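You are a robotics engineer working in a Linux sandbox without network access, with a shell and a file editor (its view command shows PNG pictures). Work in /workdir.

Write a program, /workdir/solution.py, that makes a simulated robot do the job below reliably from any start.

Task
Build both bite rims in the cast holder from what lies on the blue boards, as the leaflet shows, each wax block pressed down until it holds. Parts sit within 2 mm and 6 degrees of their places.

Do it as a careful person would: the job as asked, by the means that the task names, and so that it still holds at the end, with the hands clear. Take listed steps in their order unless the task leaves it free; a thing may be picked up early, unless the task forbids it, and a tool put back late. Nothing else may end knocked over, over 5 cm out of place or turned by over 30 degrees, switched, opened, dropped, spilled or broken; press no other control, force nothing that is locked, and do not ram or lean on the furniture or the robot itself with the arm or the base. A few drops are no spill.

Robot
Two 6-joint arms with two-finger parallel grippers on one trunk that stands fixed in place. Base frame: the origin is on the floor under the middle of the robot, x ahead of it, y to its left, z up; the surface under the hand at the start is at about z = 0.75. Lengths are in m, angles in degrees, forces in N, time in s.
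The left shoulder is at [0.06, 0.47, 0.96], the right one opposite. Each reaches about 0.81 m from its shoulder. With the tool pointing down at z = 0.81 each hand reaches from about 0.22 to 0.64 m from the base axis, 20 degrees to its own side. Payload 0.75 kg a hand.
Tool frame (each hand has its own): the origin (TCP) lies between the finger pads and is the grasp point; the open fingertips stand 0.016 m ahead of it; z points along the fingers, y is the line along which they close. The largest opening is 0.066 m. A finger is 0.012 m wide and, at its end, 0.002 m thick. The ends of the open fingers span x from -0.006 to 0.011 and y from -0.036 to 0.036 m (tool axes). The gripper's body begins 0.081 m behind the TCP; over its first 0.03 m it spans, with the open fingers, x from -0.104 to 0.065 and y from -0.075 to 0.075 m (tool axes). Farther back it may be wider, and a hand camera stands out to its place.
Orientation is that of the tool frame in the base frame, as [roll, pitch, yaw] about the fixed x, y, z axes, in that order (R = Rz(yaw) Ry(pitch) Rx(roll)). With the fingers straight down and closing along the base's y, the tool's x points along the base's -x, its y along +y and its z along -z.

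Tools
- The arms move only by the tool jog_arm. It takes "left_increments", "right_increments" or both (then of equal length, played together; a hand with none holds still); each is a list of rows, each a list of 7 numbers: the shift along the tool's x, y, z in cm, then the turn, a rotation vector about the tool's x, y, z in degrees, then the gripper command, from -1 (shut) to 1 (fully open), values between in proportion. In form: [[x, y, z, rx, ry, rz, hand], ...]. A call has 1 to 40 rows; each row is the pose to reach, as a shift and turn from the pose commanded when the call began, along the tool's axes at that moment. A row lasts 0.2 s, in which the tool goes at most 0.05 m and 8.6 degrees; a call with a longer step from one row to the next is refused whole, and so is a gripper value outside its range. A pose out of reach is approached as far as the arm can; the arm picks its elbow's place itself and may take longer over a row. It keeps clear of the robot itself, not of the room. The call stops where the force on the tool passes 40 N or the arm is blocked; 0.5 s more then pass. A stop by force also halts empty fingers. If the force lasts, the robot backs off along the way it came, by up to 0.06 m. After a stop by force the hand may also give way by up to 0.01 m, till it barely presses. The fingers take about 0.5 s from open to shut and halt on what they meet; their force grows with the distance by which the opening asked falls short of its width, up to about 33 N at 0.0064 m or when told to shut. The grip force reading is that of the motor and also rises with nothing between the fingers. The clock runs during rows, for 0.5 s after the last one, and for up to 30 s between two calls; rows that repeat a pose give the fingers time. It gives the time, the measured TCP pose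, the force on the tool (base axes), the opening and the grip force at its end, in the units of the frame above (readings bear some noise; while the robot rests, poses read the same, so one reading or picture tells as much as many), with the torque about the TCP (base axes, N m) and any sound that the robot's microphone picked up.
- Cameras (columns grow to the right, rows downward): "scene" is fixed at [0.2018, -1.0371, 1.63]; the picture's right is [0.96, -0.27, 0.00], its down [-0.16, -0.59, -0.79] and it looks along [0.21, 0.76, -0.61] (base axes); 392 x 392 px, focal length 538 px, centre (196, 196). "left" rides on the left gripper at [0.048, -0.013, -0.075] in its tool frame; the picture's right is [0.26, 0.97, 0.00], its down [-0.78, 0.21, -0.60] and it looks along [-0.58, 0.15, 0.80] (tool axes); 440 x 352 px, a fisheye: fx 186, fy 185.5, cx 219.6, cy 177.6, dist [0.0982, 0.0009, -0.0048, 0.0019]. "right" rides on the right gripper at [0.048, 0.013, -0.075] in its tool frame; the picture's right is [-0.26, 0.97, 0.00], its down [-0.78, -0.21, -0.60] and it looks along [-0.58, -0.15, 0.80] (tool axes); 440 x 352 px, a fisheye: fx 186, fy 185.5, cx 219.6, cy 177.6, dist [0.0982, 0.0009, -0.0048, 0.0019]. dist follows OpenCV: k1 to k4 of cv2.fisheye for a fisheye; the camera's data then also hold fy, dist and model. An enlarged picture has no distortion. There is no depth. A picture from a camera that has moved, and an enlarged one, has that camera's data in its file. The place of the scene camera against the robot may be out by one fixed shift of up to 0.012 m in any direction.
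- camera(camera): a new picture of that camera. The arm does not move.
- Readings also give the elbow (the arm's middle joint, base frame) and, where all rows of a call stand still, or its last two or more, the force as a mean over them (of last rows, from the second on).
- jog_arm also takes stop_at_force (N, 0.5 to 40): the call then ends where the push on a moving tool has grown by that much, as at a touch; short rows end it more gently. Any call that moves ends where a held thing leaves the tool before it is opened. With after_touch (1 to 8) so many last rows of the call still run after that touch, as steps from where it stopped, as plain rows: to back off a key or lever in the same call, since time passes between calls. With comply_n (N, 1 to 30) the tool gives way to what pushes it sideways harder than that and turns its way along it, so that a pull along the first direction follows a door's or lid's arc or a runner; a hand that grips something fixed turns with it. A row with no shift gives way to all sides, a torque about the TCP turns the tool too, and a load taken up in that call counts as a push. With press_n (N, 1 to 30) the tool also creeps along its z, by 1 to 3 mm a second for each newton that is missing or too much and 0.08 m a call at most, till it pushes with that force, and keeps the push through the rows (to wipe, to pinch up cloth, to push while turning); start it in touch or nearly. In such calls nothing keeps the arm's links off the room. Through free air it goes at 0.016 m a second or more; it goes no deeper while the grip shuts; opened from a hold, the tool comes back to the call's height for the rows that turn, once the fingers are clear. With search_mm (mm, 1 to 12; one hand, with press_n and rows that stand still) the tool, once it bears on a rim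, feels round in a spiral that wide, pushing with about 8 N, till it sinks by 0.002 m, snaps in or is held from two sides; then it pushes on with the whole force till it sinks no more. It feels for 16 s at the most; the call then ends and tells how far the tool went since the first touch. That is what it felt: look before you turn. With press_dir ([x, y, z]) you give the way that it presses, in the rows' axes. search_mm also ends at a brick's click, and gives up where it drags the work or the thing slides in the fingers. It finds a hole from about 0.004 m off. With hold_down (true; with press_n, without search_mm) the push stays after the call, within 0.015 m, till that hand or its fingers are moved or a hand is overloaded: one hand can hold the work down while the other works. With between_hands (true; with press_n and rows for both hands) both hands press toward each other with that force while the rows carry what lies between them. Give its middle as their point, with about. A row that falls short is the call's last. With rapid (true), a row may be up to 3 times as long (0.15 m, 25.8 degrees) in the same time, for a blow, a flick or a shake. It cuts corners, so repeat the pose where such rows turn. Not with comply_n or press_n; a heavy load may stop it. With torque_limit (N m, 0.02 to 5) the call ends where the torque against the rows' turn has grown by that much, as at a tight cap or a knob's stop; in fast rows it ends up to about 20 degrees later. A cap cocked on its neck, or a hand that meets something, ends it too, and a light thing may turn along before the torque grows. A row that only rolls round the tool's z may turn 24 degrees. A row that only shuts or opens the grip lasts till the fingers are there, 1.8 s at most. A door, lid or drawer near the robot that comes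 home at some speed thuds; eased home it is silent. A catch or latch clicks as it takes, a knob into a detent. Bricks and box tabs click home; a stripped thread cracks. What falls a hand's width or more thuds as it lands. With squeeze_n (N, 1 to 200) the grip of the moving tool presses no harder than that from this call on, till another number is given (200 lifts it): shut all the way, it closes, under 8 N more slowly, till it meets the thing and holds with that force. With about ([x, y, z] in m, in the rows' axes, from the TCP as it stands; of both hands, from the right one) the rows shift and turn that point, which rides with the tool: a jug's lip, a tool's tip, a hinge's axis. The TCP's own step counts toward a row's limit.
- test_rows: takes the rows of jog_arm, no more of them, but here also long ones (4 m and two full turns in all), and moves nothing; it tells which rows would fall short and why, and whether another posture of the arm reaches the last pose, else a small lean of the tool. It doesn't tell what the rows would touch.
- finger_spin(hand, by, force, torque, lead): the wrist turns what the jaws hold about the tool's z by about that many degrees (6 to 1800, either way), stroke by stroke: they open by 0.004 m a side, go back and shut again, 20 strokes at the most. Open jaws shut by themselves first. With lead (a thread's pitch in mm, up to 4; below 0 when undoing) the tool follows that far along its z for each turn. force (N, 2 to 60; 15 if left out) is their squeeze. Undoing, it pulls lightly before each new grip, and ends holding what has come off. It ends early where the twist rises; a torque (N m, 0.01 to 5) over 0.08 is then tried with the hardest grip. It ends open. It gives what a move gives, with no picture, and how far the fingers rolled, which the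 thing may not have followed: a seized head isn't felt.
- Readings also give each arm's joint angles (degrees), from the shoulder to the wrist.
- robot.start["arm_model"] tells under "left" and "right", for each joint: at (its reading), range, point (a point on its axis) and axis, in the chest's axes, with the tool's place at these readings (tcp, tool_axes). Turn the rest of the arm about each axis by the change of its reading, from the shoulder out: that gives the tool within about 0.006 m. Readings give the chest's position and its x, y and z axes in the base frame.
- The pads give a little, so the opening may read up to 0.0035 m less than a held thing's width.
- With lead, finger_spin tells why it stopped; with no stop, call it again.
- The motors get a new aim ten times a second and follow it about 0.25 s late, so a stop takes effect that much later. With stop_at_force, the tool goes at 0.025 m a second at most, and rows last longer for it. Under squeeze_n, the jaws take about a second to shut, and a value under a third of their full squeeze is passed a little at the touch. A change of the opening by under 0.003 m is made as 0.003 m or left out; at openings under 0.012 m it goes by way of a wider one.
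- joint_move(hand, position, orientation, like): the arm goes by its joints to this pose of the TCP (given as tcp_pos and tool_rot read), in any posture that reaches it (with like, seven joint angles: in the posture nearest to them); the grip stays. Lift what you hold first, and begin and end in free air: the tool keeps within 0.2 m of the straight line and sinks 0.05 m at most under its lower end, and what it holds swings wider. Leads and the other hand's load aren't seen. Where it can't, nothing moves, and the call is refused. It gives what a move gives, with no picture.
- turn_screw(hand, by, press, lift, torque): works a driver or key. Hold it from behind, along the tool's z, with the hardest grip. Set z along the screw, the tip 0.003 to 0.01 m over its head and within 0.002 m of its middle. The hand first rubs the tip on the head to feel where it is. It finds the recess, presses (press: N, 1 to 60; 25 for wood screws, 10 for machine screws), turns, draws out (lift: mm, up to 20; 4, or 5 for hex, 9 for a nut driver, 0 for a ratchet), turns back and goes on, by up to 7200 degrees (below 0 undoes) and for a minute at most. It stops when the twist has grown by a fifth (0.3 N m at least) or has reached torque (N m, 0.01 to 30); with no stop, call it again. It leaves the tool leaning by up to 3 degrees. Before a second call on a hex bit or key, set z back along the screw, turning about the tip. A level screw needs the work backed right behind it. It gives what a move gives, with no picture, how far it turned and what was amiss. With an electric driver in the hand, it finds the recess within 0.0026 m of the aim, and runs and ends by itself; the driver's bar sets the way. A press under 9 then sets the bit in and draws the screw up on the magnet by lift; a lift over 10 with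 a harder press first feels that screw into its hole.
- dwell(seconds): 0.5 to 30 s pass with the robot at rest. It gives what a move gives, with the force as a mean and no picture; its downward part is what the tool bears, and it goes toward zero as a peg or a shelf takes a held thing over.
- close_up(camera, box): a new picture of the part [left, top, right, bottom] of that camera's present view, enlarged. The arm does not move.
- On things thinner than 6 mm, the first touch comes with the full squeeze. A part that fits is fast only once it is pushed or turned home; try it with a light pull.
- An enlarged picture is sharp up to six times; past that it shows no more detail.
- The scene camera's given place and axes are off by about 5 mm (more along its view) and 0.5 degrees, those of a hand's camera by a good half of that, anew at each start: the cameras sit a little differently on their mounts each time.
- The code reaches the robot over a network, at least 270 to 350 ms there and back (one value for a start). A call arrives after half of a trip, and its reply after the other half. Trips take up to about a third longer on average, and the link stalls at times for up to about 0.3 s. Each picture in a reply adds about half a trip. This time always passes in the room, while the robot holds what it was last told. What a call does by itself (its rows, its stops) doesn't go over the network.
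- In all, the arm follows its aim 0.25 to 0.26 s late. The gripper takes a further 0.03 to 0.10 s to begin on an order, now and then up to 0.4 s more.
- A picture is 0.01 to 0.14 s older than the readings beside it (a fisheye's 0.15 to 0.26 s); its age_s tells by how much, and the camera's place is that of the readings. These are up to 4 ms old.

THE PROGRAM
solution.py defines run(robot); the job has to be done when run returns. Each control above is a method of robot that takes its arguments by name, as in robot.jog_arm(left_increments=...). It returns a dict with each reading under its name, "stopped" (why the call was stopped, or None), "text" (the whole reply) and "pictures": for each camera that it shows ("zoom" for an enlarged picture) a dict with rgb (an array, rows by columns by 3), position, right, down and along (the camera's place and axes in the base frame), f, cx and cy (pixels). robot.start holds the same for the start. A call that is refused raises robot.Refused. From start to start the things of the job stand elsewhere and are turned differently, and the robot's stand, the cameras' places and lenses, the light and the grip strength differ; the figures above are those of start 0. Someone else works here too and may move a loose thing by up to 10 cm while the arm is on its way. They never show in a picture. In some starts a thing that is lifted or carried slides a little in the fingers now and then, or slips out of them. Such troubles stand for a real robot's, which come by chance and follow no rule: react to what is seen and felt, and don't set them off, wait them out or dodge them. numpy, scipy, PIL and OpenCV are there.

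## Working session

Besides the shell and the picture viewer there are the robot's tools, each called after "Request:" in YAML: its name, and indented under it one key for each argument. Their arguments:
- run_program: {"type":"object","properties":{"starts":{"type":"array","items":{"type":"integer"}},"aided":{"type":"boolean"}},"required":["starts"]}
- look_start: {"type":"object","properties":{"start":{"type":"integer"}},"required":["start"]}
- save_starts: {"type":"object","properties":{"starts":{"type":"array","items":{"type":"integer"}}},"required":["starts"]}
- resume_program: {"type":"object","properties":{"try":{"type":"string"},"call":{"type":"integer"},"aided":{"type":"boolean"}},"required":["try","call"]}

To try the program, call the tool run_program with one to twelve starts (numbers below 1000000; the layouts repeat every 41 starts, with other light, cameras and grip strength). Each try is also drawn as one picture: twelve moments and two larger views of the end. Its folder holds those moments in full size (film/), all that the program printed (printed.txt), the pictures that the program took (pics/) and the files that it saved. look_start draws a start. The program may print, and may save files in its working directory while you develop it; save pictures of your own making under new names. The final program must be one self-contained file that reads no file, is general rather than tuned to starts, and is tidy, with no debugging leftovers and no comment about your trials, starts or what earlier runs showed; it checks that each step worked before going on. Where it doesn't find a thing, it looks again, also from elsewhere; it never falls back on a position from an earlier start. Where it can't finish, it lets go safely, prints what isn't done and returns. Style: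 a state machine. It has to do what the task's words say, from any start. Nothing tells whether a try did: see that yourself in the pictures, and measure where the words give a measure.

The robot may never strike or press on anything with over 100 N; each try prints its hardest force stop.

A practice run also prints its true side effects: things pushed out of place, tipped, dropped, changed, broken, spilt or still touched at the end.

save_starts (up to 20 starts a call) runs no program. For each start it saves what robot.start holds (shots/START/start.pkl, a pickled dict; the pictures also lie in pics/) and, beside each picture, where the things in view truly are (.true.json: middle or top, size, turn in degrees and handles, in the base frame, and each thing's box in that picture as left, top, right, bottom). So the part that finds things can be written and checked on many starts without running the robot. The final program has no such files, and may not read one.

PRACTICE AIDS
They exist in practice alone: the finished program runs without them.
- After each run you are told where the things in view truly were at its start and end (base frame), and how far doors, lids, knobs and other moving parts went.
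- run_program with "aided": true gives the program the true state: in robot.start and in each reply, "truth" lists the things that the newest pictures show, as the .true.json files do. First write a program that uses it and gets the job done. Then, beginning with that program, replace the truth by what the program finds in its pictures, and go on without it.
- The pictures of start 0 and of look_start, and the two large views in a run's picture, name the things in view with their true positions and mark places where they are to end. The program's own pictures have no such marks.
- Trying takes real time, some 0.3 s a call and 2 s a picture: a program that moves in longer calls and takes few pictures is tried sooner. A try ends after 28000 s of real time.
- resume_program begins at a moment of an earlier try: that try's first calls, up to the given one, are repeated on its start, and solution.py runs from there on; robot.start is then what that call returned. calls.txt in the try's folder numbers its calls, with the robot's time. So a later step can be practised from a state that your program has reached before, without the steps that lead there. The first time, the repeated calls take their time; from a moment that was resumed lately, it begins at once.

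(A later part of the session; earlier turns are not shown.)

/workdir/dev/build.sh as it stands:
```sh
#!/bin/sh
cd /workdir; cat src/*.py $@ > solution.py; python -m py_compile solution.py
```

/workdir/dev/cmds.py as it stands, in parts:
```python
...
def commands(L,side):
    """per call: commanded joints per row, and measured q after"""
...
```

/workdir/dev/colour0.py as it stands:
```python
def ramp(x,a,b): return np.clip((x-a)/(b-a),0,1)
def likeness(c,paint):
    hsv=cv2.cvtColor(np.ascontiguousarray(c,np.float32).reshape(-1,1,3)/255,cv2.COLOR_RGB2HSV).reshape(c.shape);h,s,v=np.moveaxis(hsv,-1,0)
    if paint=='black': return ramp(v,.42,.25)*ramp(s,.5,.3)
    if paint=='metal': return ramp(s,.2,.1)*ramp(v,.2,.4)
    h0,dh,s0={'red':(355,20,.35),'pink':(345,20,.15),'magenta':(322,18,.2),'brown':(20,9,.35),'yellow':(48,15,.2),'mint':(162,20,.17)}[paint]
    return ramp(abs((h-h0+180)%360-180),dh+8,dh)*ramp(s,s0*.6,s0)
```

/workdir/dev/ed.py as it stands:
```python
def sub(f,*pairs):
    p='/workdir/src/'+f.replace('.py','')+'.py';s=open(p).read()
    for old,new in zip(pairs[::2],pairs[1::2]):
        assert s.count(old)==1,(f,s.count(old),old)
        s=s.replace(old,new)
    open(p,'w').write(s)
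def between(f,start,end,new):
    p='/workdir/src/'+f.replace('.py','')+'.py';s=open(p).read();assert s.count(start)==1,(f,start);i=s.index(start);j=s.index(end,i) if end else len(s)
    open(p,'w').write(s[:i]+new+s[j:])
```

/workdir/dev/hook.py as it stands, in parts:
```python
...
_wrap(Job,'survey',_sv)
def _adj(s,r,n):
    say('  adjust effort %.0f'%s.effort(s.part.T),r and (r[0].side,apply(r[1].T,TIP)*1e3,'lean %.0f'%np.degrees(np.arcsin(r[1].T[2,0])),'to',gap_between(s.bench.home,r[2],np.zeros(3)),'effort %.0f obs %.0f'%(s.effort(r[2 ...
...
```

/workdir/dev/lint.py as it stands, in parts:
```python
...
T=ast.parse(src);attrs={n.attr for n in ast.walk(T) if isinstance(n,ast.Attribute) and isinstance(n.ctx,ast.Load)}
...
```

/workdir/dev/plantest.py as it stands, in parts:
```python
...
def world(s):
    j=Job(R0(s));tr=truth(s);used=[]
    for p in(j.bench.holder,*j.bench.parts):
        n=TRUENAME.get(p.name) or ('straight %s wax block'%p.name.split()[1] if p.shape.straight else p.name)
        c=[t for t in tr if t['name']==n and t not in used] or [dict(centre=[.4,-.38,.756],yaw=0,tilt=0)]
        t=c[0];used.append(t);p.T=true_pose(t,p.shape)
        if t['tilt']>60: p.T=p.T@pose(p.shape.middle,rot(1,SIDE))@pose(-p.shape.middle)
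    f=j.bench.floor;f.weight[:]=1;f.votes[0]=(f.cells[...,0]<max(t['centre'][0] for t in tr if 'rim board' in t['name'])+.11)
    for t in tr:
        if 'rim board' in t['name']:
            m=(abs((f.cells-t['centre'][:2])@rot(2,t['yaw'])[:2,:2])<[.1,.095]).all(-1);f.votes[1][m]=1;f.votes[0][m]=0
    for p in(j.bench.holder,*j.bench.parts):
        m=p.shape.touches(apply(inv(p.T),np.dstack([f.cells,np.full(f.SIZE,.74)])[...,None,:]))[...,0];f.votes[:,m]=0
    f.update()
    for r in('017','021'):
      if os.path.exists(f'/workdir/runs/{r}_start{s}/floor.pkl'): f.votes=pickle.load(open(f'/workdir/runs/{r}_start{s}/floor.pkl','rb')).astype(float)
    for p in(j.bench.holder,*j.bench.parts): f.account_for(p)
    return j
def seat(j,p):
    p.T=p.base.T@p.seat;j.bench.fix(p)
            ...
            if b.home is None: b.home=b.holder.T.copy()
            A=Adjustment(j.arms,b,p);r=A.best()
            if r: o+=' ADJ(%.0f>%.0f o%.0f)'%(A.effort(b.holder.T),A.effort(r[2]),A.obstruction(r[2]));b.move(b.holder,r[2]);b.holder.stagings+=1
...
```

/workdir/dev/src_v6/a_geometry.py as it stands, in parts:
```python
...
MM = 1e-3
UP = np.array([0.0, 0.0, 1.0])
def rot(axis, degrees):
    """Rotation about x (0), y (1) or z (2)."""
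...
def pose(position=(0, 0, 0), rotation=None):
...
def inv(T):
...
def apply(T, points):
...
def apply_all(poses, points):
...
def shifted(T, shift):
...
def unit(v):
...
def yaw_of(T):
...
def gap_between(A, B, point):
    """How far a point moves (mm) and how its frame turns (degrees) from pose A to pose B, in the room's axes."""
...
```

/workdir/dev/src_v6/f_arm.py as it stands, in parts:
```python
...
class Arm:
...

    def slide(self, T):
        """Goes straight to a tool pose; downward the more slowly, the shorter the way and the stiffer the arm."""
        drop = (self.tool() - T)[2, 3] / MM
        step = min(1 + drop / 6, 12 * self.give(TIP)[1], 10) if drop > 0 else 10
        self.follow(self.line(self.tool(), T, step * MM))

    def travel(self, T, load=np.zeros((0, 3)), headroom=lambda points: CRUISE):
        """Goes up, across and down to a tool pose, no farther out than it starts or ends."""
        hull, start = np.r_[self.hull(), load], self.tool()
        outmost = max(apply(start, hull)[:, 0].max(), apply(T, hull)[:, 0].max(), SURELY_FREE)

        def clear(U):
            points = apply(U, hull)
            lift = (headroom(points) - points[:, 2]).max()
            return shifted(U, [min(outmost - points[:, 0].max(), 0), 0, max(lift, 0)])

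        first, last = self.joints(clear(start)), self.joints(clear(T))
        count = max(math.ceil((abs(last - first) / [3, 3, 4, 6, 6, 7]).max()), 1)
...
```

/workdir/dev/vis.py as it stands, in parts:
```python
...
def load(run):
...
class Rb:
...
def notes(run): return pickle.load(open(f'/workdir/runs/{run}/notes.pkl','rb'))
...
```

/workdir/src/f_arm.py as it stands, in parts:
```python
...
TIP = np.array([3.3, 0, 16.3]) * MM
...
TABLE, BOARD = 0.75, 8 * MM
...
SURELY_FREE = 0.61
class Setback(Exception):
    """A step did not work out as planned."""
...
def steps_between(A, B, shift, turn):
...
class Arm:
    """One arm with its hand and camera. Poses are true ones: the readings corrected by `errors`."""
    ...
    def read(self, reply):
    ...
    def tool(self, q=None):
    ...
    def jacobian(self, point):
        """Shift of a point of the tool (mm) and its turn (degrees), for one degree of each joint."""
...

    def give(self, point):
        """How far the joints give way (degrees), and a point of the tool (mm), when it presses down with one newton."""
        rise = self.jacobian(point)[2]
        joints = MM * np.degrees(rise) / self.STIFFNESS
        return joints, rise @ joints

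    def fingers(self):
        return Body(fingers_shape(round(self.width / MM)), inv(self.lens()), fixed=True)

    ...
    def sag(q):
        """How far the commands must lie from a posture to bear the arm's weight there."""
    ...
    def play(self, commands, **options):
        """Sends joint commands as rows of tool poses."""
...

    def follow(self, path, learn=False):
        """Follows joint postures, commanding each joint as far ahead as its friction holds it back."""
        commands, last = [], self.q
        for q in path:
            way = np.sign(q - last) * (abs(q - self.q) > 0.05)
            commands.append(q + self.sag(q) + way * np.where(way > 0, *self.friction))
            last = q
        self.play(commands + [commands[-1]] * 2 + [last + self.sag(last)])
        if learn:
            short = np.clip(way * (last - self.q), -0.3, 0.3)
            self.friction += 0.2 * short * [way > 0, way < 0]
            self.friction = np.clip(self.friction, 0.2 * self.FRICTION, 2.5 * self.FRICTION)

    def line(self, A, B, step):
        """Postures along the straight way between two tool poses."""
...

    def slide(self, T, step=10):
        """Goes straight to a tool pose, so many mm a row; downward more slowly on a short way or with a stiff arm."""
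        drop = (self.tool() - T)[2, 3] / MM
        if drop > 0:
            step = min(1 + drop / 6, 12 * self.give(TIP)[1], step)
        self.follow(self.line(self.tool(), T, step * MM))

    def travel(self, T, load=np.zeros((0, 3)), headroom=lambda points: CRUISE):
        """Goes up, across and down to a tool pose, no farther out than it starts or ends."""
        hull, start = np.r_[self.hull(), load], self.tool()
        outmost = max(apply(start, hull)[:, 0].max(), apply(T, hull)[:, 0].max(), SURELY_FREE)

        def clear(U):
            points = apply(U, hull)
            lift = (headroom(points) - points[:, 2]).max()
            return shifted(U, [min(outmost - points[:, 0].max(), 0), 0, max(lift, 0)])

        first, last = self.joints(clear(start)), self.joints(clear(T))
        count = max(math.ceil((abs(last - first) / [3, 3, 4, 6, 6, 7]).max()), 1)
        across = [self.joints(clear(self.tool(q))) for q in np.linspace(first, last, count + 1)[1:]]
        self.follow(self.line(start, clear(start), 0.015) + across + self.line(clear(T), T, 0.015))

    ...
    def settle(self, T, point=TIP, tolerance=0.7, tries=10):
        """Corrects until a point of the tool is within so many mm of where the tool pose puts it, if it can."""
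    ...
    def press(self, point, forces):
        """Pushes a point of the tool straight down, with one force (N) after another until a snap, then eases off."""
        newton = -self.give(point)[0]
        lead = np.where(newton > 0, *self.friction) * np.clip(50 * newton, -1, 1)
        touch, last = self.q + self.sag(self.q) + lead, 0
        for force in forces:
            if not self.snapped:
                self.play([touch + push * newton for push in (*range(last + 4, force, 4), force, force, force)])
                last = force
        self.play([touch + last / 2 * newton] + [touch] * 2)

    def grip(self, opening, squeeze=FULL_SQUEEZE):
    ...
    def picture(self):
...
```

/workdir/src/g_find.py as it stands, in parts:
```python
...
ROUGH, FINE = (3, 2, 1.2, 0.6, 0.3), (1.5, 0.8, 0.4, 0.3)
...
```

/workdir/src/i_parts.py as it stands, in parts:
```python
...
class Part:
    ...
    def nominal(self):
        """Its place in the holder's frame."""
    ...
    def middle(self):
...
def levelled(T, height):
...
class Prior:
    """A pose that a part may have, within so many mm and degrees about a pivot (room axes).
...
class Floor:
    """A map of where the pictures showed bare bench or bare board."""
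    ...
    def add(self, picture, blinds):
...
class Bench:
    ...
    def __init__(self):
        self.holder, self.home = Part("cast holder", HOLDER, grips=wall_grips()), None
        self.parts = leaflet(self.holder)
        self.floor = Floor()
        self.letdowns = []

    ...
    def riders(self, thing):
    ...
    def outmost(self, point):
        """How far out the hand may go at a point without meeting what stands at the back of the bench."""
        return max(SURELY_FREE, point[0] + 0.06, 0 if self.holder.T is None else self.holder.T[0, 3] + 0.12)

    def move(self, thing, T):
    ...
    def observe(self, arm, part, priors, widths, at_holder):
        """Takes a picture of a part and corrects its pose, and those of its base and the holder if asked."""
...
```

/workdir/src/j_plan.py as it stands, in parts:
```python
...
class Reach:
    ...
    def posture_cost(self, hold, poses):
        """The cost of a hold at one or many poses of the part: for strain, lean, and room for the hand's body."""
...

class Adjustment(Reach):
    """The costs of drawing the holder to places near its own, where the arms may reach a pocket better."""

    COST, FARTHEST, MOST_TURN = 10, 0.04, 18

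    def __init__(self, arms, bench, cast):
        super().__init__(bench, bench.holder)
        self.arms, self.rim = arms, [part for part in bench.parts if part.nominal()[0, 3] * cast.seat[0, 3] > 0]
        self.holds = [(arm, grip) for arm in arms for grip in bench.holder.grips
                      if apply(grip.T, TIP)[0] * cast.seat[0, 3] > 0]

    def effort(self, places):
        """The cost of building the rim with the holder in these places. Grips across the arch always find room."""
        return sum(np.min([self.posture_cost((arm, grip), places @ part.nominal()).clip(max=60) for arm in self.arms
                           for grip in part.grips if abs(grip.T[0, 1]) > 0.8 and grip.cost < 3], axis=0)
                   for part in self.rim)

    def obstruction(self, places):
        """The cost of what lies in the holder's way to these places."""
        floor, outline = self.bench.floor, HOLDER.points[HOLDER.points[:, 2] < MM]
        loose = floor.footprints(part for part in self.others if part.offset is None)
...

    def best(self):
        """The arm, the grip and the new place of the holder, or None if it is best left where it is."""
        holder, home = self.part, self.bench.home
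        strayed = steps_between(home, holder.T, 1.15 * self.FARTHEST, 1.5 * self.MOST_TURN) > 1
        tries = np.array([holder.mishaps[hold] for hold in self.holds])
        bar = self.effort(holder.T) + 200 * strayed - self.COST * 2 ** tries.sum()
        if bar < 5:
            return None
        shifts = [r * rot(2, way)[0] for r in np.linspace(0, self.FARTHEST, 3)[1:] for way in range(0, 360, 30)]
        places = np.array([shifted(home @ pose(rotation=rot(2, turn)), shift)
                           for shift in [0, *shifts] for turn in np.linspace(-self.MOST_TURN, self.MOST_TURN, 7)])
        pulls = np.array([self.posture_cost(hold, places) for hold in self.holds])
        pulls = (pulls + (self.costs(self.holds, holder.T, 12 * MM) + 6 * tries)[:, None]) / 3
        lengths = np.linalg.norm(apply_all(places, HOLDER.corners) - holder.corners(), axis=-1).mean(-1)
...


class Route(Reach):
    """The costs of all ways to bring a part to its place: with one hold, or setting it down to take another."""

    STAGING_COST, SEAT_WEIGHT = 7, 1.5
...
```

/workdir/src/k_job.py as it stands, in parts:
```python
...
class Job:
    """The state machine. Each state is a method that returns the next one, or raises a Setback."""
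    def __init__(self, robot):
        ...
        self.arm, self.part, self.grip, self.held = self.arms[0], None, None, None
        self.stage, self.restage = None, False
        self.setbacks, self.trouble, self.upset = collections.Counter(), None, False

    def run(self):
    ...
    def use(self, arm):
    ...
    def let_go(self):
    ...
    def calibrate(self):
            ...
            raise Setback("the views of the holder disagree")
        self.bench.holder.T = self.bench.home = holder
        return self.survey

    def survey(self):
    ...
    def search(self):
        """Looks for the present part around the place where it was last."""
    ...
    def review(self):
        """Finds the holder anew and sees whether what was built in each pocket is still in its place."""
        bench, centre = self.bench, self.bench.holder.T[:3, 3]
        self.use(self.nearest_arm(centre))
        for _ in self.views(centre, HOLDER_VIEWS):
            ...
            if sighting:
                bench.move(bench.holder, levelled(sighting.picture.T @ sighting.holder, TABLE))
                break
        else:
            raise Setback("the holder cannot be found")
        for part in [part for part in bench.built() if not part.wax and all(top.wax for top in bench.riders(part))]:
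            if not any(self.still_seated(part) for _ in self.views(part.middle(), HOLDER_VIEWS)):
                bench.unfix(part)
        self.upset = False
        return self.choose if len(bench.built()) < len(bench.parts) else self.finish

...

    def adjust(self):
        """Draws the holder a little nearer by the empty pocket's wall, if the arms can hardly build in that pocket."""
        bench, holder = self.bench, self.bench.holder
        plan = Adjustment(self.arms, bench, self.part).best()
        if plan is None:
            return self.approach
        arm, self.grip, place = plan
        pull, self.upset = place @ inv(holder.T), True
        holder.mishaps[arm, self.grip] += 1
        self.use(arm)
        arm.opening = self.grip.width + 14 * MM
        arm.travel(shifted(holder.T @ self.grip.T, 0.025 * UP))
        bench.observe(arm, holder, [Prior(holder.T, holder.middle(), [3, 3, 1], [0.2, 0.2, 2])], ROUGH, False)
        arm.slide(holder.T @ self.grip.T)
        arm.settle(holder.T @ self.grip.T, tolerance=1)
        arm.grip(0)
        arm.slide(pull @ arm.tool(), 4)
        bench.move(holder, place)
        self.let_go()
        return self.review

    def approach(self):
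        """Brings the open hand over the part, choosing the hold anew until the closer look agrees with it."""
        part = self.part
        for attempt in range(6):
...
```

```bash
cd /workdir/dev; cat > pulls.py <<'E'
from vis import *
import re
for r in sorted(sum((glob.glob('/workdir/runs/%s*'%a) for a in sys.argv[1:]),[])):
    run=os.path.basename(r);T=open(r+'/trace.txt').read().splitlines();L=None
    for i,l in enumerate(T):
        m=re.search(r"adjust effort \d+ \('(\w+)', array\(\[(.*?)\]\), 'lean (-?\d+)'",l)
        if not m: continue
        g=[x for x in T[i:i+8] if 'grip 0.0' in x]
        if not g: continue
        L=L or load(run);N=notes(run);n=int(g[0].split()[0]);side=m[1];p=np.array(m[2].split(','),float)*MM
        a=Arm(Rb(L),side);a.errors=[x for x in N if x['side']==side][0]['errors']
        def st(k):
            a.read(L[k]['reply']);t=[t for t in L[k]['reply'].get('truth') or [] if 'holder' in t['name']]
            return a.tool(),t and pose(np.r_[t[0]['centre'][:2],TABLE],rot(2,t[0]['yaw'])),L[k]['reply']
        A,H0,r0=st(n);k=n+1
        while L[k+1]['call']=='jog_arm' and 'squeeze_n' not in L[k+1]['kw'] and not L[k]['reply']['stopped']: k+=1
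        B,H1,r1=st(k)
        low=lambda U:apply(U,[[-.0015,0,.0163],[.0082,0,.0163]])[:,2].min()
        d=(apply(B,TIP)-apply(A,TIP));h=apply(H1,p)-apply(H0,p);R=H0[:3,:3]
        # natural turn
        H=H0.copy()
        for s in range(50):
            q=(H[:3,:3]@p)[:2];J=np.array([-q[1],q[0]]);f=np.linalg.solve(np.eye(2)+np.outer(J,J)/.052**2,h[:2]/50);H=pose(H[:3,3]+np.r_[f,0],rot(2,np.degrees(J@f/.052**2))@H[:3,:3])
        y=A[:3,1]
        print(run[4:],side[0],(p[:2]*1e3).round(),'lean',m[3],'tip moved across/along %.0f %.0f holder pt %.0f %.0f'%(d@y*1e3,d@np.cross(UP,y)*1e3,h@y*1e3,h@np.cross(UP,y)*1e3),'| hand turn %.0f holder %.0f natural %.0f'%(yaw_of(B@inv(A)),yaw_of(H1@inv(H0)),yaw_of(H@inv(H0))),'| z %.1f %.1f'%(low(A)*1e3-761.8,low(B)*1e3-761.8),'w %.1f'%(r1[side+'_grip_width']*1e3),r1[side+'_contact_force'],'rows',len(L[n+1]['kw'][side+'_increments']),'STOP' if r1['stopped'] else '')
E
export OMP_NUM_THREADS=1; python pulls.py 023 024
```

```text
start27 l [-68. -20.] lean -40 tip moved across/along 13 60 holder pt 14 60 | hand turn 20 holder 23 natural 32 | z 1.9 2.6 w 3.1 [4.9, -4.7, 0.3] rows 19 
start28 l [-77.  14.] lean 8 tip moved across/along -27 -0 holder pt -27 -0 | hand turn -11 holder -4 natural 2 | z 1.1 1.5 w 4.6 [14.7, -13.3, 0.9] rows 12 
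start47 r [-23. -21.] lean 40 tip moved across/along 28 -34 holder pt 28 -33 | hand turn -17 holder -16 natural -17 | z 1.9 1.9 w 3.2 [9.6, 12.6, -0.6] rows 15 
start55 l [-46.  32.] lean -32 tip moved across/along -14 16 holder pt -14 15 | hand turn -16 holder -10 natural -11 | z 0.4 0.4 w 3.8 [9.9, -7.3, -3.6] rows 12 
start61 r [13. 15.] lean 40 tip moved across/along -17 -22 holder pt -17 -22 | hand turn -8 holder -6 natural -1 | z 1.1 1.5 w 3.0 [10.3, 3.4, -1.2] rows 14 
start62 l [13. 15.] lean 40 tip moved across/along -6 -37 holder pt -6 -37 | hand turn -17 holder -16 natural -9 | z 2.2 3.0 w 3.1 [2.9, -0.3, 0.0] rows 40 
start66 l [46. 32.] lean 16 tip moved across/along -20 -25 holder pt -21 -24 | hand turn 18 holder 15 natural 17 | z 0.8 1.5 w 3.5 [4.7, -0.4, 1.0] rows 34 
start69 l [-77.  14.] lean 8 tip moved across/along -29 -1 holder pt -29 -0 | hand turn -10 holder -5 natural 2 | z 1.0 1.2 w 4.0 [-1.0, -0.1, -0.7] rows 12 
start69 l [46. 32.] lean -32 tip moved across/along -38 -15 holder pt 0 0 | hand turn -13 holder 0 natural 0 | z 3.1 3.4 w 0.0 [9.7, -6.5, 0.2] rows 38 STOP
start69 l [ 46. -30.] lean -24 tip moved across/along -12 5 holder pt -10 6 | hand turn -10 holder -5 natural -6 | z 1.7 1.9 w 3.4 [-6.3, 10.3, 0.7] rows 12 
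start71 r [ 46. -30.] lean 24 tip moved across/along 35 -36 holder pt 35 -35 | hand turn -15 holder -17 natural -27 | z 1.1 1.5 w 3.2 [-0.8, -5.3, -0.6] rows 40 
start71 r [13. 14.] lean 16 tip moved across/along 0 4 holder pt 1 3 | hand turn -1 holder -1 natural 1 | z 1.3 0.9 w 3.2 [4.5, -2.6, 2.3] rows 11 
start83 r [-13.  12.] lean -24 tip moved across/along 8 20 holder pt 8 20 | hand turn -11 holder -10 natural -7 | z 0.5 0.7 w 3.0 [16.1, 15.7, -0.7] rows 9 
start86 r [ 46. -30.] lean 24 tip moved across/along 39 -40 holder pt 40 -40 | hand turn -20 holder -21 natural -30 | z 1.2 1.9 w 3.1 [2.1, -1.7, 0.2] rows 40 
start91 l [-46.  32.] lean 32 tip moved across/along -20 -33 holder pt -15 -23 | hand turn 17 holder 6 natural -0 | z 0.5 0.7 w 0.0 [-1.3, 2.1, 0.4] rows 13 STOP
start91 l [-46.  32.] lean -24 tip moved across/along -49 17 holder pt -5 -1 | hand turn -19 holder -2 natural -2 | z 1.0 1.0 w 0.0 [-6.5, 7.0, -1.2] rows 18 STOP
```

```bash
cd /workdir/dev; python - <<'E'
from ed import *
between('f_arm','    def give(self','    def fingers(self)','''    def lead(self, point, force):
        """How far the commands must lie from the posture (degrees) for a point of the tool to push with a force."""
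        return MM * np.degrees(force @ self.jacobian(point)[:3]) / self.STIFFNESS

''')
sub('f_arm','''    def follow(self, path, learn=False):''','''    def follow(self, path, learn=False, push=0):''',
'''        self.play(commands + [commands[-1]] * 2 + [last + self.sag(last)])''','''        self.play(np.add(commands + [commands[-1]] * 2 + [last + self.sag(last)], push))''',
'''        newton = -self.give(point)[0]
''','''        newton = self.lead(point, -UP)
''')
between('f_arm','    def slide(self','    def travel(self','''    def slide(self, T):
        """Goes straight to a tool pose; downward the more slowly, the shorter the way and the stiffer the arm."""
        drop, softness = (self.tool() - T)[2, 3] / MM, self.jacobian(TIP)[2] @ self.lead(TIP, UP)
        step = min(1 + drop / 6, 12 * softness, 10) if drop > 0 else 10
        self.follow(self.line(self.tool(), T, step * MM))

    def drag(self, T):
        """Draws what the fingertips hold over the bench to a tool pose, bearing down and pulling as hard as needed."""
        path = self.line(self.tool(), T, 3 * MM)
        force = 6 * unit(apply(T, TIP) - apply(self.tool(), TIP)) - 2 * UP
        for first in range(0, len(path) + 4, 4):
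            stretch = path[first:first + 4] or path[-1:]
            self.follow(stretch, push=self.lead(TIP, force))
            force[:2] = np.clip(force[:2] + 0.6 * gap_between(self.tool(), self.tool(stretch[-1]), TIP)[:2], -18, 18)
        self.follow([self.q])

''')
between('j_plan','class Adjustment','    def effort','''class Adjustment(Reach):
    """The costs of drawing the holder to places near its own, where the arms may reach a pocket better."""

    NEAR, MOST_TURN, GYRATION = 0.038, 18, 0.052

    def __init__(self, arms, bench, cast):
        super().__init__(bench, bench.holder)
        self.arms, self.cast = arms, cast
        self.rim = [part for part in bench.parts if part.nominal()[0, 3] * cast.seat[0, 3] > 0]
        self.holds = [(arm, grip) for arm in arms for grip in bench.holder.grips
                      if all(apply(grip.T, TIP)[0] * other.seat[0, 3] < 0 for other in bench.riders(bench.holder))]

''')
between('j_plan','    def best(self):','class Route(Reach)','''    def pull_cost(self, hold, places):
        """The cost of a hold for the ways to these places. A pinch can hardly turn the holder against its own bent."""
        pinch, now = apply(hold[1].T, [TIP]), self.part.T
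        (x, y, _), = pinch
        across, along, _ = apply_all(inv(now) @ places, pinch)[:, 0].T - pinch.T
        bent = (x * along - y * across) / (x * x + y * y + self.GYRATION ** 2)
        wrench = np.degrees(abs(np.arcsin((inv(now) @ places)[:, 1, 0]) - bent))
        postures = self.costs([hold], now, 12 * MM) + self.posture_cost(hold, places)
        return postures / 3 + 0.4 * wrench + 100 * np.hypot(across, along) + 4 * self.cast.mishaps[hold]

    def best(self, threshold):
        """The arm, the grip and the new place of the holder, or None if that gains less than the threshold.

        The holder stays near its home unless the rim cannot be built there."""
        holder, home = self.part, self.bench.home
        strayed = steps_between(home, holder.T, 1.2 * self.NEAR, 1.5 * self.MOST_TURN) > 1
        bar = self.effort(holder.T) + 90 * strayed - threshold
        if bar < 5:
            return None
        shifts = [share * self.NEAR * rot(2, way)[0] for share in (0.5, 1, 2, 3) for way in range(0, 360, 30)]
        places = np.array([shifted(home @ pose(rotation=rot(2, turn)), shift)
                           for shift in [0, *shifts] for turn in np.linspace(-self.MOST_TURN, self.MOST_TURN, 7)])
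        astray = np.linalg.norm((places - home)[:, :3, 3], axis=1) > 1.2 * self.NEAR
        costs = np.array([self.pull_cost(hold, places) for hold in self.holds])
        costs += self.effort(places) + self.obstruction(places) + 90 * astray
        hold, place = np.unravel_index(costs.argmin(), costs.shape)
        return (*self.holds[hold], places[place]) if costs.min() < bar else None


''')
between('k_job','    def adjust(self)','    def approach(self)','''    def adjust(self):
        """Draws the holder a little nearer by an empty pocket's wall, if the arms can hardly build the next rim."""
        bench, holder, cast = self.bench, self.bench.holder, self.part
        plan = self.pulls[cast] < 6 and Adjustment(self.arms, bench, cast).best(10 + 4 * self.pulls[cast])
        if not plan:
            return self.approach
        arm, self.grip, place = plan
        pull, self.upset = place @ inv(holder.T), True
        self.use(arm)
        arm.opening = self.grip.width + 14 * MM
        arm.travel(shifted(holder.T @ self.grip.T, 0.025 * UP))
        bench.observe(arm, holder, [Prior(holder.T, holder.middle(), [3, 3, 1], [0.2, 0.2, 2])], ROUGH, False)
        arm.slide(holder.T @ self.grip.T)
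        arm.settle(holder.T @ self.grip.T, tolerance=1.2)
        arm.press(TIP, [3])
        arm.grip(0)
        self.pulls[cast] += 1
        self.pulled = True
        arm.drag(pull @ arm.tool())
        bench.move(holder, place)
        self.let_go()
        return self.review

''')
sub('k_job','''        self.stage, self.restage = None, False
''','''        self.stage, self.restage = None, False
        self.pulls, self.pulled = collections.Counter(), False
''','''                bench.move(bench.holder, levelled(sighting.picture.T @ sighting.holder, TABLE))
                break
''','''                found = levelled(sighting.picture.T @ sighting.holder, TABLE)
                break
''','''            raise Setback("the holder cannot be found")
''','''            raise Setback("the holder cannot be found")
        if not self.pulled:
            bench.home = found @ inv(bench.holder.T) @ bench.home
        bench.move(bench.holder, found)
''','''        self.upset = False
        return self.choose if''','''        self.upset = self.pulled = False
        return self.choose if''',
'''        self.bench.holder.T = self.bench.home = holder
''','''        self.bench.holder.T = self.bench.home = holder
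        self.bench.free_depth = max(SURELY_FREE, holder[0, 3] + 0.12)
''','"""Finds the holder anew and sees whether what was built in each pocket is still in its place."""',
'''"""Finds the holder anew and sees whether what was built in each pocket is still in its place.

        Where someone else has put the holder is its new home."""''')
sub('i_parts','''        return max(SURELY_FREE, point[0] + 0.06, 0 if self.holder.T is None else self.holder.T[0, 3] + 0.12)
''','''        return max(self.free_depth, point[0] + 0.06)
''','''        self.floor = Floor()
''','''        self.floor, self.free_depth = Floor(), SURELY_FREE
''')
p='hook.py';s=open(p).read();s=s.replace('def _adj(s,r,n):','def _adj(s,r,n,*a):');open(p,'w').write(s)
p='plantest.py';s=open(p).read();s=s.replace('A.best()','A.best(10)').replace("    return j\n","    j.bench.free_depth=max(SURELY_FREE,j.bench.holder.T[0,3]+.12);return j\n");open(p,'w').write(s)
p='adj.py';s=open(p).read();s=s.replace('A.best()','A.best(10)');open(p,'w').write(s)
p='pulls.py';s=open(p).read();s=s.replace("T[i:i+8]","T[i:i+9]");open(p,'w').write(s)
E
export OMP_NUM_THREADS=1; (python adj.py 1 4 6 9 14 19 > /tmp/a.txt 2>&1 &) ; python adj.py 20 21 25 27 28 30; sleep 3; cat /tmp/a.txt
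cat > far_adj.py <<'E'
def _stop(s): raise SystemExit
def _stop(s): return None
Job.approach=_stop
if True: Adjustment.NEAR=0.085;Adjustment.MOST_TURN=40
E
cd ..; sh dev/build.sh dev/hook.py dev/far_adj.py; python dev/lint.py | grep -v "unused local"
```

```text
20 | e  9 | e 62 ->   7 obs 0 d(-19,-32,-11) right at[13. 15.] lean 32 c6 3s
21 | e 10 | e130 ->   7 obs 0 d(-38,0,-11) left at[13. 15.] lean 39 c5 2s
25 | e  3 | e 39 ->   1 obs 0 d(-16,9,17) left at[46. 32.] lean 16 c2 3s
27 | e248 ->  16 obs 0 d(-38,0,17) left at[ 32. -28.] lean 24 c4 | e  7 4s
28 | e 73 ->   4 obs 0 d(-32,19,-5) left at[-57. -28.] lean 8 c4 | e 33 6s
30 | e  5 | e185 ->   4 obs 0 d(-37,0,-17) right at[ 46. -30.] lean 24 c5 3s
 1 | e 35 ->  13 obs 0 d(-37,0,5) left at[44. 32.] lean -16 c3 | e  5 4s
 4 | e  4 | e186 ->   4 obs 0 d(-38,0,-17) right at[ 46. -30.] lean 24 c4 3s
 6 | e 52 ->  24 obs 0 d(-32,19,-11) right at[77. 12.] lean -24 c3 | e  7 4s
 9 | e 59 ->  29 obs 0 d(-32,19,-17) left at[77. 13.] lean 0 c2 | e  0 4s
14 | e 62 ->  24 obs 0 d(-32,19,-17) left at[77. 14.] lean 8 c2 | e  1 4s
unused globals {'run'}
unused methods/attrs set()
long lines [1111] lines 1975
```

Request:
run_program:
  starts: [27,9]
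  aided: true

```text
start 27: the program ran to its end; ended at 296 s after 130 calls; force stops 0; side effects: none; picture: runs/025_start27/film.png
truly, at the start (base frame, m): twin cast holder middle [0.57, 0.026, 0.758], turned -174.0 degrees; mint upper jaw cast middle [0.515, 0.304, 0.769], turned 132.0 degrees; upper baseplate middle [0.596, 0.175, 0.763], turned 95.0 degrees; yellow lower jaw cast middle [0.6, -0.075, 0.766], turned 85.0 degrees; lower baseplate middle [0.495, -0.273, 0.763], turned -76.0 degrees; curved wax block middle [0.484, 0.155, 0.764], turned 130.0 degrees; straight red wax block middle [0.502, 0.421, 0.756], turned -133.0 degrees; straight red wax block middle [0.436, 0.241, 0.764], turned -71.0 degrees; straight pink wax block middle [0.427, 0.046, 0.756], turned -44.0 degrees; straight pink wax block middle [0.415, -0.222, 0.761], turned 98.0 degrees; left bite rim board middle [0.523, 0.25, 0.754], turned -78.0 degrees; right bite rim board middle [0.525, -0.246, 0.754], turned -79.0 degrees
truly, at the end (base frame, m): twin cast holder middle [0.541, 0.023, 0.758], turned -159.0 degrees; mint upper jaw cast middle [0.515, 0.304, 0.769], turned 132.0 degrees; upper baseplate middle [0.596, 0.175, 0.763], turned 95.0 degrees; yellow lower jaw cast middle [0.6, -0.075, 0.766], turned 85.0 degrees; lower baseplate middle [0.495, -0.273, 0.763], turned -76.0 degrees; curved wax block middle [0.484, 0.155, 0.764], turned 130.0 degrees; straight red wax block middle [0.502, 0.421, 0.756], turned -133.0 degrees; straight red wax block middle [0.436, 0.241, 0.764], turned -71.0 degrees; straight pink wax block middle [0.427, 0.046, 0.756], turned -44.0 degrees; straight pink wax block middle [0.415, -0.222, 0.761],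 turned 98.0 degrees; left bite rim board middle [0.523, 0.25, 0.754], turned -78.0 degrees; brass flame snuffer middle [0.677, 0.192, 0.756], turned -100.0 degrees; right bite rim board middle [0.525, -0.246, 0.754], turned -79.0 degrees; plaster mixing spatula middle [0.783, 0.241, 0.755], turned -28.0 degrees; green mixing bowl middle [0.73, 0.36, 0.788], turned -90.0 degrees; black phone middle [0.863, -0.18, 0.829], turned -46.0 degrees
truly, parts that move: top bench drawer unit drawer slides from 0 (shut) to 495 (open) mm: 0 at the start, 0 to 0 on the way, 0 at the end; kitchen scale tare button slides from 0 (shut) to 2 (open) mm: -0 at the start, -0 to -0 on the way, -0 at the end; articulator upper arm turns from 0 (shut) to 115 (open) degrees: -0 at the start, -0 to -0 on the way, -0 at the end
Setback in adjust: the left arm was stopped: stopped in row 6 (left hand): the held thing left the tool; the commanded pose is now the measured one
Not done: mint cast, upper baseplate, curved block, first red block, second red block, yellow cast, lower baseplate, first pink block, second pink block
calls 131 cpu 31

start 9: the program ran to its end; ended at 256 s after 122 calls; force stops 0; side effects: none; picture: runs/025_start9/film.png
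truly, at the start (base frame, m): twin cast holder middle [0.522, 0.054, 0.758], turned 157.0 degrees; mint upper jaw cast middle [0.357, 0.473, 0.761], turned 0.0 degrees; upper baseplate middle [0.483, 0.484, 0.755], turned 128.0 degrees; yellow lower jaw cast middle [0.331, -0.107, 0.773], turned 19.0 degrees; lower baseplate middle [0.393, -0.305, 0.761], turned -167.0 degrees; curved wax block middle [0.376, 0.235, 0.764], turned 146.0 degrees; straight red wax block middle [0.377, 0.025, 0.756], turned 80.0 degrees; straight red wax block middle [0.31, 0.208, 0.76], turned 100.0 degrees; straight pink wax block middle [0.349, 0.117, 0.756], turned -124.0 degrees; straight pink wax block middle [0.512, -0.137, 0.764], turned -148.0 degrees; left bite rim board middle [0.415, 0.3, 0.754], turned -90.0 degrees; brass flame snuffer middle [0.577, 0.242, 0.756], turned -100.0 degrees; right bite rim board middle [0.43, -0.2, 0.754], turned -91.0 degrees; plaster mixing spatula middle [0.683, 0.291, 0.755], turned -28.0 degrees; green mixing bowl middle [0.63, 0.41, 0.788], turned -90.0 degrees
truly, at the end (base frame, m): twin cast holder middle [0.494, 0.095, 0.758], turned -174.0 degrees; mint upper jaw cast middle [0.357, 0.473, 0.761], turned 0.0 degrees; upper baseplate middle [0.483, 0.484, 0.755], turned 128.0 degrees; yellow lower jaw cast middle [0.331, -0.107, 0.773], turned 19.0 degrees; lower baseplate middle [0.393, -0.305, 0.761], turned -167.0 degrees; curved wax block middle [0.376, 0.235, 0.764], turned 146.0 degrees; straight red wax block middle [0.377, 0.025, 0.756], turned 80.0 degrees; straight red wax block middle [0.31, 0.208, 0.76], turned 100.0 degrees; straight pink wax block middle [0.349, 0.117, 0.756], turned -124.0 degrees; brass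 flame snuffer middle [0.577, 0.242, 0.756], turned -100.0 degrees; left bite rim board middle [0.415, 0.3, 0.754], turned -90.0 degrees; plaster mixing spatula middle [0.683, 0.291, 0.755], turned -28.0 degrees; right bite rim board middle [0.43, -0.2, 0.754], turned -91.0 degrees; green mixing bowl middle [0.63, 0.41, 0.788], turned -90.0 degrees; black phone middle [0.763, -0.13, 0.829], turned -46.0 degrees; top bench drawer unit drawer middle [0.549, 0.4, 0.636], slid to 0.0 (shut 0.0, open 0.495)
truly, parts that move: kitchen scale tare button slides from 0 (shut) to 2 (open) mm: -0 at the start, -0 to -0 on the way, -0 at the end; top bench drawer unit drawer slides from 0 (shut) to 495 (open) mm: 0 at the start, 0 to 0 on the way, 0 at the end; tooth case lid turns from 0 (shut) to 150 (open) degrees: -0 at the start, -0 to -0 on the way, -0 at the end; articulator upper arm turns from 0 (shut) to 115 (open) degrees: -0 at the start, -0 to -0 on the way, -0 at the end
Not done: mint cast, upper baseplate, curved block, first red block, second red block, yellow cast, lower baseplate, first pink block, second pink block
calls 123 cpu 32
```

```bash
cd /workdir/runs; for s in 27 9; do grep -v found 025_start$s/trace.txt | cut -c1-260; done; cd ../dev;export OMP_NUM_THREADS=1; python pulls.py 025
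```

```text
  37   98 calibrated [ 2.4  2.2  3.9  3.1  3.3  1.8  3.3  1.6  2.2  1.0] err[-0.3  3.8  0.0] yaw -0.2 tilt 0.0/0.0
  95  199   adjust effort 248 ('left', array([ 31.9, -27.8,  14.3]), 'lean 24', 'to', array([-42.5,  -0.0,   0.0,   0.0,   0.0,  26.7]), 'effort 14 obs 0') now [ 0.0  0.0  0.0  0.0  0.0  0.0] err[-0.3  3.8  0.0] yaw -0.2 tilt 0.0/0.0
  98  216     obs *74 s [82]  err[-0.6  4.2  0.3] yaw -0.1 tilt 0.2/0.0
 101  222     press 1 [3.65, -4.11, 7.87]
 102  224     grip 0.0 -> 3.1
 105  230    !! stopped in row 6 (left hand): the held thing left the tool; the commanded pose is now the measured one
 105  230   XX adjust the left arm was stopped: stopped in row 6 (left hand): the held thing left the tool; the commanded pose is now the measured one
 106  232     grip 11.7 -> 11.8
 108  236 done recover mint cast [ 513.6  309.0  771.3]
 112  246 done review mint cast [ 513.6  309.0  771.3]
 112  246   adjust effort 194 ('left', array([ 31.8, -27.8,  14.9]), 'lean 32', 'to', array([-42.5,  -0.0,   0.0,   0.0,   0.0,  26.7]), 'effort 14 obs 0') now [-12.1   5.2   0.0   0.0   0.0   5.9] err[-0.4  4.0  0.0] yaw -0.2 tilt 0.0/0.0
 115  261     obs *68 s [77]  err[-0.7  4.5  0.4] yaw -0.2 tilt 0.2/0.0
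 118  267     press 1 [3.76, -4.69, 6.23]
 119  269     grip 0.0 -> 3.1
 126  283     grip 11.7 -> 11.5
 130  294 done review mint cast [ 513.6  309.0  771.3]
 130  294   adjust effort 24 None now [-28.1  -2.8   0.0   0.0   0.0  15.4] err[ 0.6  4.1  0.0] yaw  0.2 tilt 0.0/0.0
  37   97 calibrated [ 0.8  1.5  1.2  1.2  0.8  5.4  2.4  1.3  1.2  1.5] err[-0.8  0.2  0.0] yaw  0.8 tilt 0.0/0.0
 103  206   adjust effort 65 ('left', array([-34.0, -28.6,  14.3]), 'lean 24', 'to', array([-21.2,  36.8,   0.0,   0.0,   0.0,  40.0]), 'effort 5 obs 0') now [ 0.0  0.0  0.0  0.0  0.0  0.0] err[-0.8  0.2  0.0] yaw  0.8 tilt 0.0/0.0
 105  219     obs *63 s [73]  err[-1.1  0.1  0.0] yaw  0.9 tilt 0.0/0.0
 108  225     press 1 [1.72, -1.89, 5.85]
 109  226     grip 0.0 -> 3.5
 118  244     grip 11.7 -> 11.3
 122  254 done review mint cast [ 353.1  471.1  763.2]
 122  254   adjust effort 6 None now [-28.1  40.7   0.0   0.0   0.0  28.7] err[-0.9 -0.1  0.0] yaw  0.6 tilt 0.0/0.0
start27 l [ 32. -28.] lean 24 tip moved across/along 12 -22 holder pt 6 -13 | hand turn 18 holder 8 natural 5 | z 0.8 0.9 w 0.0 [4.5, -6.2, -2.1] rows 7 STOP
start27 l [ 32. -28.] lean 32 tip moved across/along 18 -20 holder pt 17 -17 | hand turn 23 holder 9 natural 11 | z 1.1 2.3 w 3.4 [-4.2, 7.0, -1.6] rows 7 
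start9 l [-34. -29.] lean 24 tip moved across/along -60 -41 holder pt -60 -40 | hand turn 40 holder 29 natural 38 | z -0.2 1.7 w 3.5 [-2.2, 1.7, -1.8] rows 7 
```

```bash
cd /workdir/dev; export OMP_NUM_THREADS=1; for rho in .052 .07 .08 .095; do sed "s/\.052/$rho/g" pulls.py > /tmp/p.py; cp /tmp/p.py p_tmp.py; echo $rho; python p_tmp.py 023 024 025 | grep -o "hand turn.*natural [-0-9]*" | awk '{printf "%s/%s/%s  ",$3,$5,$7} END{print ""}'; done; rm p_tmp.py
```

```text
.052
20/23/32  -11/-4/2  -17/-16/-17  -16/-10/-11  -8/-6/-1  -17/-16/-9  18/15/17  -10/-5/2  -13/0/0  -10/-5/-6  -15/-17/-27  -1/-1/1  -11/-10/-7  -20/-21/-30  17/6/-0  -19/-2/-2  18/8/5  23/9/11  40/29/38  
.07
20/23/25  -11/-4/2  -17/-16/-11  -16/-10/-8  -8/-6/-1  -17/-16/-5  18/15/13  -10/-5/2  -13/0/0  -10/-5/-5  -15/-17/-20  -1/-1/0  -11/-10/-4  -20/-21/-22  17/6/-0  -19/-2/-1  18/8/3  23/9/8  40/29/26  
.08
20/23/22  -11/-4/2  -17/-16/-8  -16/-10/-7  -8/-6/-0  -17/-16/-4  18/15/11  -10/-5/2  -13/0/0  -10/-5/-4  -15/-17/-17  -1/-1/0  -11/-10/-3  -20/-21/-19  17/6/-0  -19/-2/-1  18/8/3  23/9/6  40/29/22  
.095
20/23/18  -11/-4/1  -17/-16/-6  -16/-10/-5  -8/-6/-0  -17/-16/-3  18/15/8  -10/-5/1  -13/0/0  -10/-5/-3  -15/-17/-13  -1/-1/0  -11/-10/-2  -20/-21/-15  17/6/-0  -19/-2/-1  18/8/2  23/9/5  40/29/16  
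```

```bash
cd /workdir/dev; python - <<'E'
from ed import *
sub('j_plan','0.038, 18, 0.052','0.038, 18, 0.07','0.4 * wrench','(wrench / 4) ** 2')
E
sed -i 's/\.052/.07/g' pulls.py
cat > far_adj.py <<'E'
def _stop(s): return None
Job.approach=_stop
Adjustment.NEAR=0.075
Adjustment.effort=lambda s,P:3000*np.maximum(P[...,0,3]-.5,0)
E
export OMP_NUM_THREADS=1; (python adj.py 1 4 6 9 14 19 > /tmp/a.txt 2>&1 &) ; python adj.py 20 21 25 27 28 30; sleep 3; cat /tmp/a.txt;cd ..; sh dev/build.sh dev/hook.py dev/far_adj.py
```

```text
20 | e  9 | e 62 ->   7 obs 0 d(-32,-18,-5) right at[13. 15.] lean 32 c6 2s
21 | e 10 | e130 ->   7 obs 0 d(-38,0,-11) left at[13. 15.] lean 39 c5 2s
25 | e  3 | e 39 ->   2 obs 0 d(-16,9,11) left at[46. 32.] lean 16 c2 3s
27 | e248 ->  16 obs 0 d(-38,0,17) left at[ 32. -28.] lean 24 c4 | e  7 4s
28 | e 73 ->   4 obs 0 d(-32,19,-5) left at[-22. -20.] lean 16 c4 | e 33 6s
30 | e  5 | e185 ->   5 obs 0 d(-37,0,-11) right at[ 46. -30.] lean 24 c5 3s
 1 | e 35 ->  13 obs 0 d(-37,0,5) left at[44. 32.] lean -16 c3 | e  5 4s
 4 | e  4 | e186 ->   3 obs 0 d(-32,-18,-17) right at[ 46. -30.] lean 24 c4 2s
 6 | e 52 ->  24 obs 0 d(-32,19,-11) left at[44. 32.] lean 32 c2 | e  7 4s
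 9 | e 59 ->  29 obs 0 d(-32,19,-17) left at[44. 32.] lean -8 c2 | e  0 4s
14 | e 62 ->  23 obs 0 d(-32,-18,-5) left at[-34. -29.] lean 32 c5 | e  5 4s
```

Request:
run_program:
  starts: [27]
  aided: true

```text
start 27: the program ran to its end; ended at 257 s after 117 calls; force stops 0; side effects: none; picture: runs/026_start27/film.png
truly, at the start (base frame, m): twin cast holder middle [0.57, 0.026, 0.758], turned -174.0 degrees; mint upper jaw cast middle [0.515, 0.304, 0.769], turned 132.0 degrees; upper baseplate middle [0.596, 0.175, 0.763], turned 95.0 degrees; yellow lower jaw cast middle [0.6, -0.075, 0.766], turned 85.0 degrees; lower baseplate middle [0.495, -0.273, 0.763], turned -76.0 degrees; curved wax block middle [0.484, 0.155, 0.764], turned 130.0 degrees; straight red wax block middle [0.502, 0.421, 0.756], turned -133.0 degrees; straight red wax block middle [0.436, 0.241, 0.764], turned -71.0 degrees; straight pink wax block middle [0.427, 0.046, 0.756], turned -44.0 degrees; straight pink wax block middle [0.415, -0.222, 0.761], turned 98.0 degrees; left bite rim board middle [0.523, 0.25, 0.754], turned -78.0 degrees; right bite rim board middle [0.525, -0.246, 0.754], turned -79.0 degrees
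truly, at the end (base frame, m): twin cast holder middle [0.504, -0.008, 0.758], turned -161.0 degrees; mint upper jaw cast middle [0.515, 0.304, 0.769], turned 132.0 degrees; upper baseplate middle [0.596, 0.175, 0.763], turned 95.0 degrees; yellow lower jaw cast middle [0.6, -0.075, 0.766], turned 85.0 degrees; lower baseplate middle [0.495, -0.273, 0.763], turned -76.0 degrees; curved wax block middle [0.484, 0.155, 0.764], turned 130.0 degrees; straight red wax block middle [0.502, 0.421, 0.756], turned -133.0 degrees; straight red wax block middle [0.436, 0.241, 0.764], turned -71.0 degrees; straight pink wax block middle [0.427, 0.046, 0.756], turned -44.0 degrees; straight pink wax block middle [0.415, -0.222, 0.761], turned 98.0 degrees; right bite rim board middle [0.525, -0.246, 0.754], turned -79.0 degrees; left bite rim board middle [0.523, 0.25, 0.754], turned -78.0 degrees; brass flame snuffer middle [0.677, 0.192, 0.756], turned -100.0 degrees; black phone middle [0.863, -0.18, 0.829], turned -46.0 degrees; plaster mixing spatula middle [0.783, 0.241, 0.755], turned -28.0 degrees
truly, parts that move: top bench drawer unit drawer slides from 0 (shut) to 495 (open) mm: 0 at the start, 0 to 0 on the way, 0 at the end; kitchen scale tare button slides from 0 (shut) to 2 (open) mm: -0 at the start, -0 to -0 on the way, -0 at the end; articulator upper arm turns from 0 (shut) to 115 (open) degrees: -0 at the start, -0 to -0 on the way, -0 at the end
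Not done: mint cast, upper baseplate, curved block, first red block, second red block, yellow cast, lower baseplate, first pink block, second pink block
calls 118 cpu 24
```

```bash
cd /workdir/dev; python - <<'E'
from ed import *
sub('j_plan','    NEAR, MOST_TURN, GYRATION = 0.038, 18, 0.07','    NEAR, MOST_TURN, GYRATION, STRAYING_COST = 0.038, 18, 0.07, 45','90 * strayed','self.STRAYING_COST * strayed','90 * astray','self.STRAYING_COST * astray')
E
cat final.py; export OMP_NUM_THREADS=1; python final.py 024; python moved.py 024
```

```text
from vis import *
def one(run):
    L=pickle.load(open(f'/workdir/runs/{run}/log.pkl','rb'));b=Bench();seen={}
    last=max(i for i,e in enumerate(L) if e['call']=='jog_arm' and e['kw'].get('squeeze_n'))
    for e in L[last+1:]:
        tr=e.get('reply',{}).get('truth') or []
        for nm in {t['name'] for t in tr}:
            c=[t for t in tr if t['name']==nm]
            if len(c)>=len(seen.get(nm,[])): seen[nm]=c
    out=[]
    for p in (b.holder,*b.parts):
        nm=TRUENAME.get(p.name) or ('straight %s wax block'%p.name.split()[1] if p.shape.straight else p.name)
        c=[true_pose(t,p.shape) for t in seen.get(nm,[])]
        if not c: out.append('   ?   ');continue
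        if p is b.holder: p.T=c[0];continue
        p.T=min(c,key=lambda T:np.linalg.norm((T-b.holder.T@p.nominal())[:3,3]));s=''
        for ref in (p.base.T@p.seat,b.holder.T@p.nominal())[:1 if p.base is b.holder else 2]:
            g=min((gap_between(np.eye(4),inv(ref)@T,p.shape.middle) for T in p.twins(p.T)),key=lambda g:abs(g[3:]).sum())
            s+='%.1f/%d '%(np.linalg.norm(g[:2]),round(abs(g[5])))
        out.append(s)
    print(run[4:].ljust(8),'| '.join(out))
for f in sorted(sum((glob.glob(f'/workdir/runs/{a}_start*/log.pkl') for a in sys.argv[1:]),[])): one(f.split('/')[-2])
start47  0.4/0 | 0.9/1 1.3/1 | 0.5/1 1.5/0 | 0.6/0 0.4/1 | 1.0/1 0.6/0 | 0.6/1 | 0.3/1 0.7/0 | 0.6/0 0.3/0 | 1.2/0 1.4/0 
start55  0.8/1 | 0.9/0 1.7/1 | 0.6/0 1.0/1 | 0.9/2 1.8/1 | 0.7/1 1.0/0 | 0.3/0 | 0.6/1 0.9/1 | 0.1/0 0.8/1 | 0.9/0 0.5/1 
start61  2.0/0 | 0.8/0 1.9/0 | 0.2/1 2.0/1 | 0.5/0 1.4/0 | 0.5/0 2.0/0 | 0.1/0 | 0.9/1 0.9/1 | 0.7/0 1.8/1 | 0.1/1 0.6/0 
start62  0.6/0 | 0.6/0 1.1/0 | 0.5/1 0.8/1 | 0.4/3 1.3/3 | 0.4/1 0.9/1 | 0.4/1 | 1.3/0 1.3/1 | 0.6/0 1.2/1 | 0.2/1 1.1/0 
start66  0.1/1 | 0.5/0 0.3/1 | 0.8/1 1.0/0 | 0.7/0 0.4/1 | 1.1/1 0.6/0 | 1.3/0 | 0.1/1 1.3/1 | 0.6/1 0.8/2 | 0.5/1 0.7/0 
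024_start47 []
024_start55 [('twin cast holder', 115, 116, array([-11.,  -2.,   0.]))]
024_start61 [('twin cast holder', 291, 292, array([-23., -15.,   0.]))]
024_start62 []
024_start66 [('twin cast holder', 234, 235, array([-12.,  13.,   0.]))]
024_start68 []
024_start69 [('twin cast holder', 283, 284, array([-7., -1.,  0.]))]
024_start71 [('twin cast holder', 260, 261, array([-16., -20.,   0.])), ('twin cast holder', 261, 262, array([-6., -5.,  0.])), ('twin cast holder', 275, 276, array([0., 3., 0.]))]
024_start83 [('twin cast holder', 113, 114, array([-14., -12.,   0.]))]
024_start86 [('twin cast holder', 318, 319, array([-16., -19.,   0.])), ('twin cast holder', 319, 320, array([-9., -7.,  0.]))]
024_start91 [('twin cast holder', 109, 110, array([-20.,  19.,   0.])), ('twin cast holder', 124, 125, array([ 1., -5.,  0.]))]Traceback (most recent call last):
  File "/workdir/dev/final.py", line 22, in <module>
    for f in sorted(sum((glob.glob(f'/workdir/runs/{a}_start*/log.pkl') for a in sys.argv[1:]),[])): one(f.split('/')[-2])
                                                                                                     ~~~^^^^^^^^^^^^^^^^^^
  File "/workdir/dev/final.py", line 4, in one
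    last=max(i for i,e in enumerate(L) if e['call']=='jog_arm' and e['kw'].get('squeeze_n'))
ValueError: max() iterable argument is empty
```

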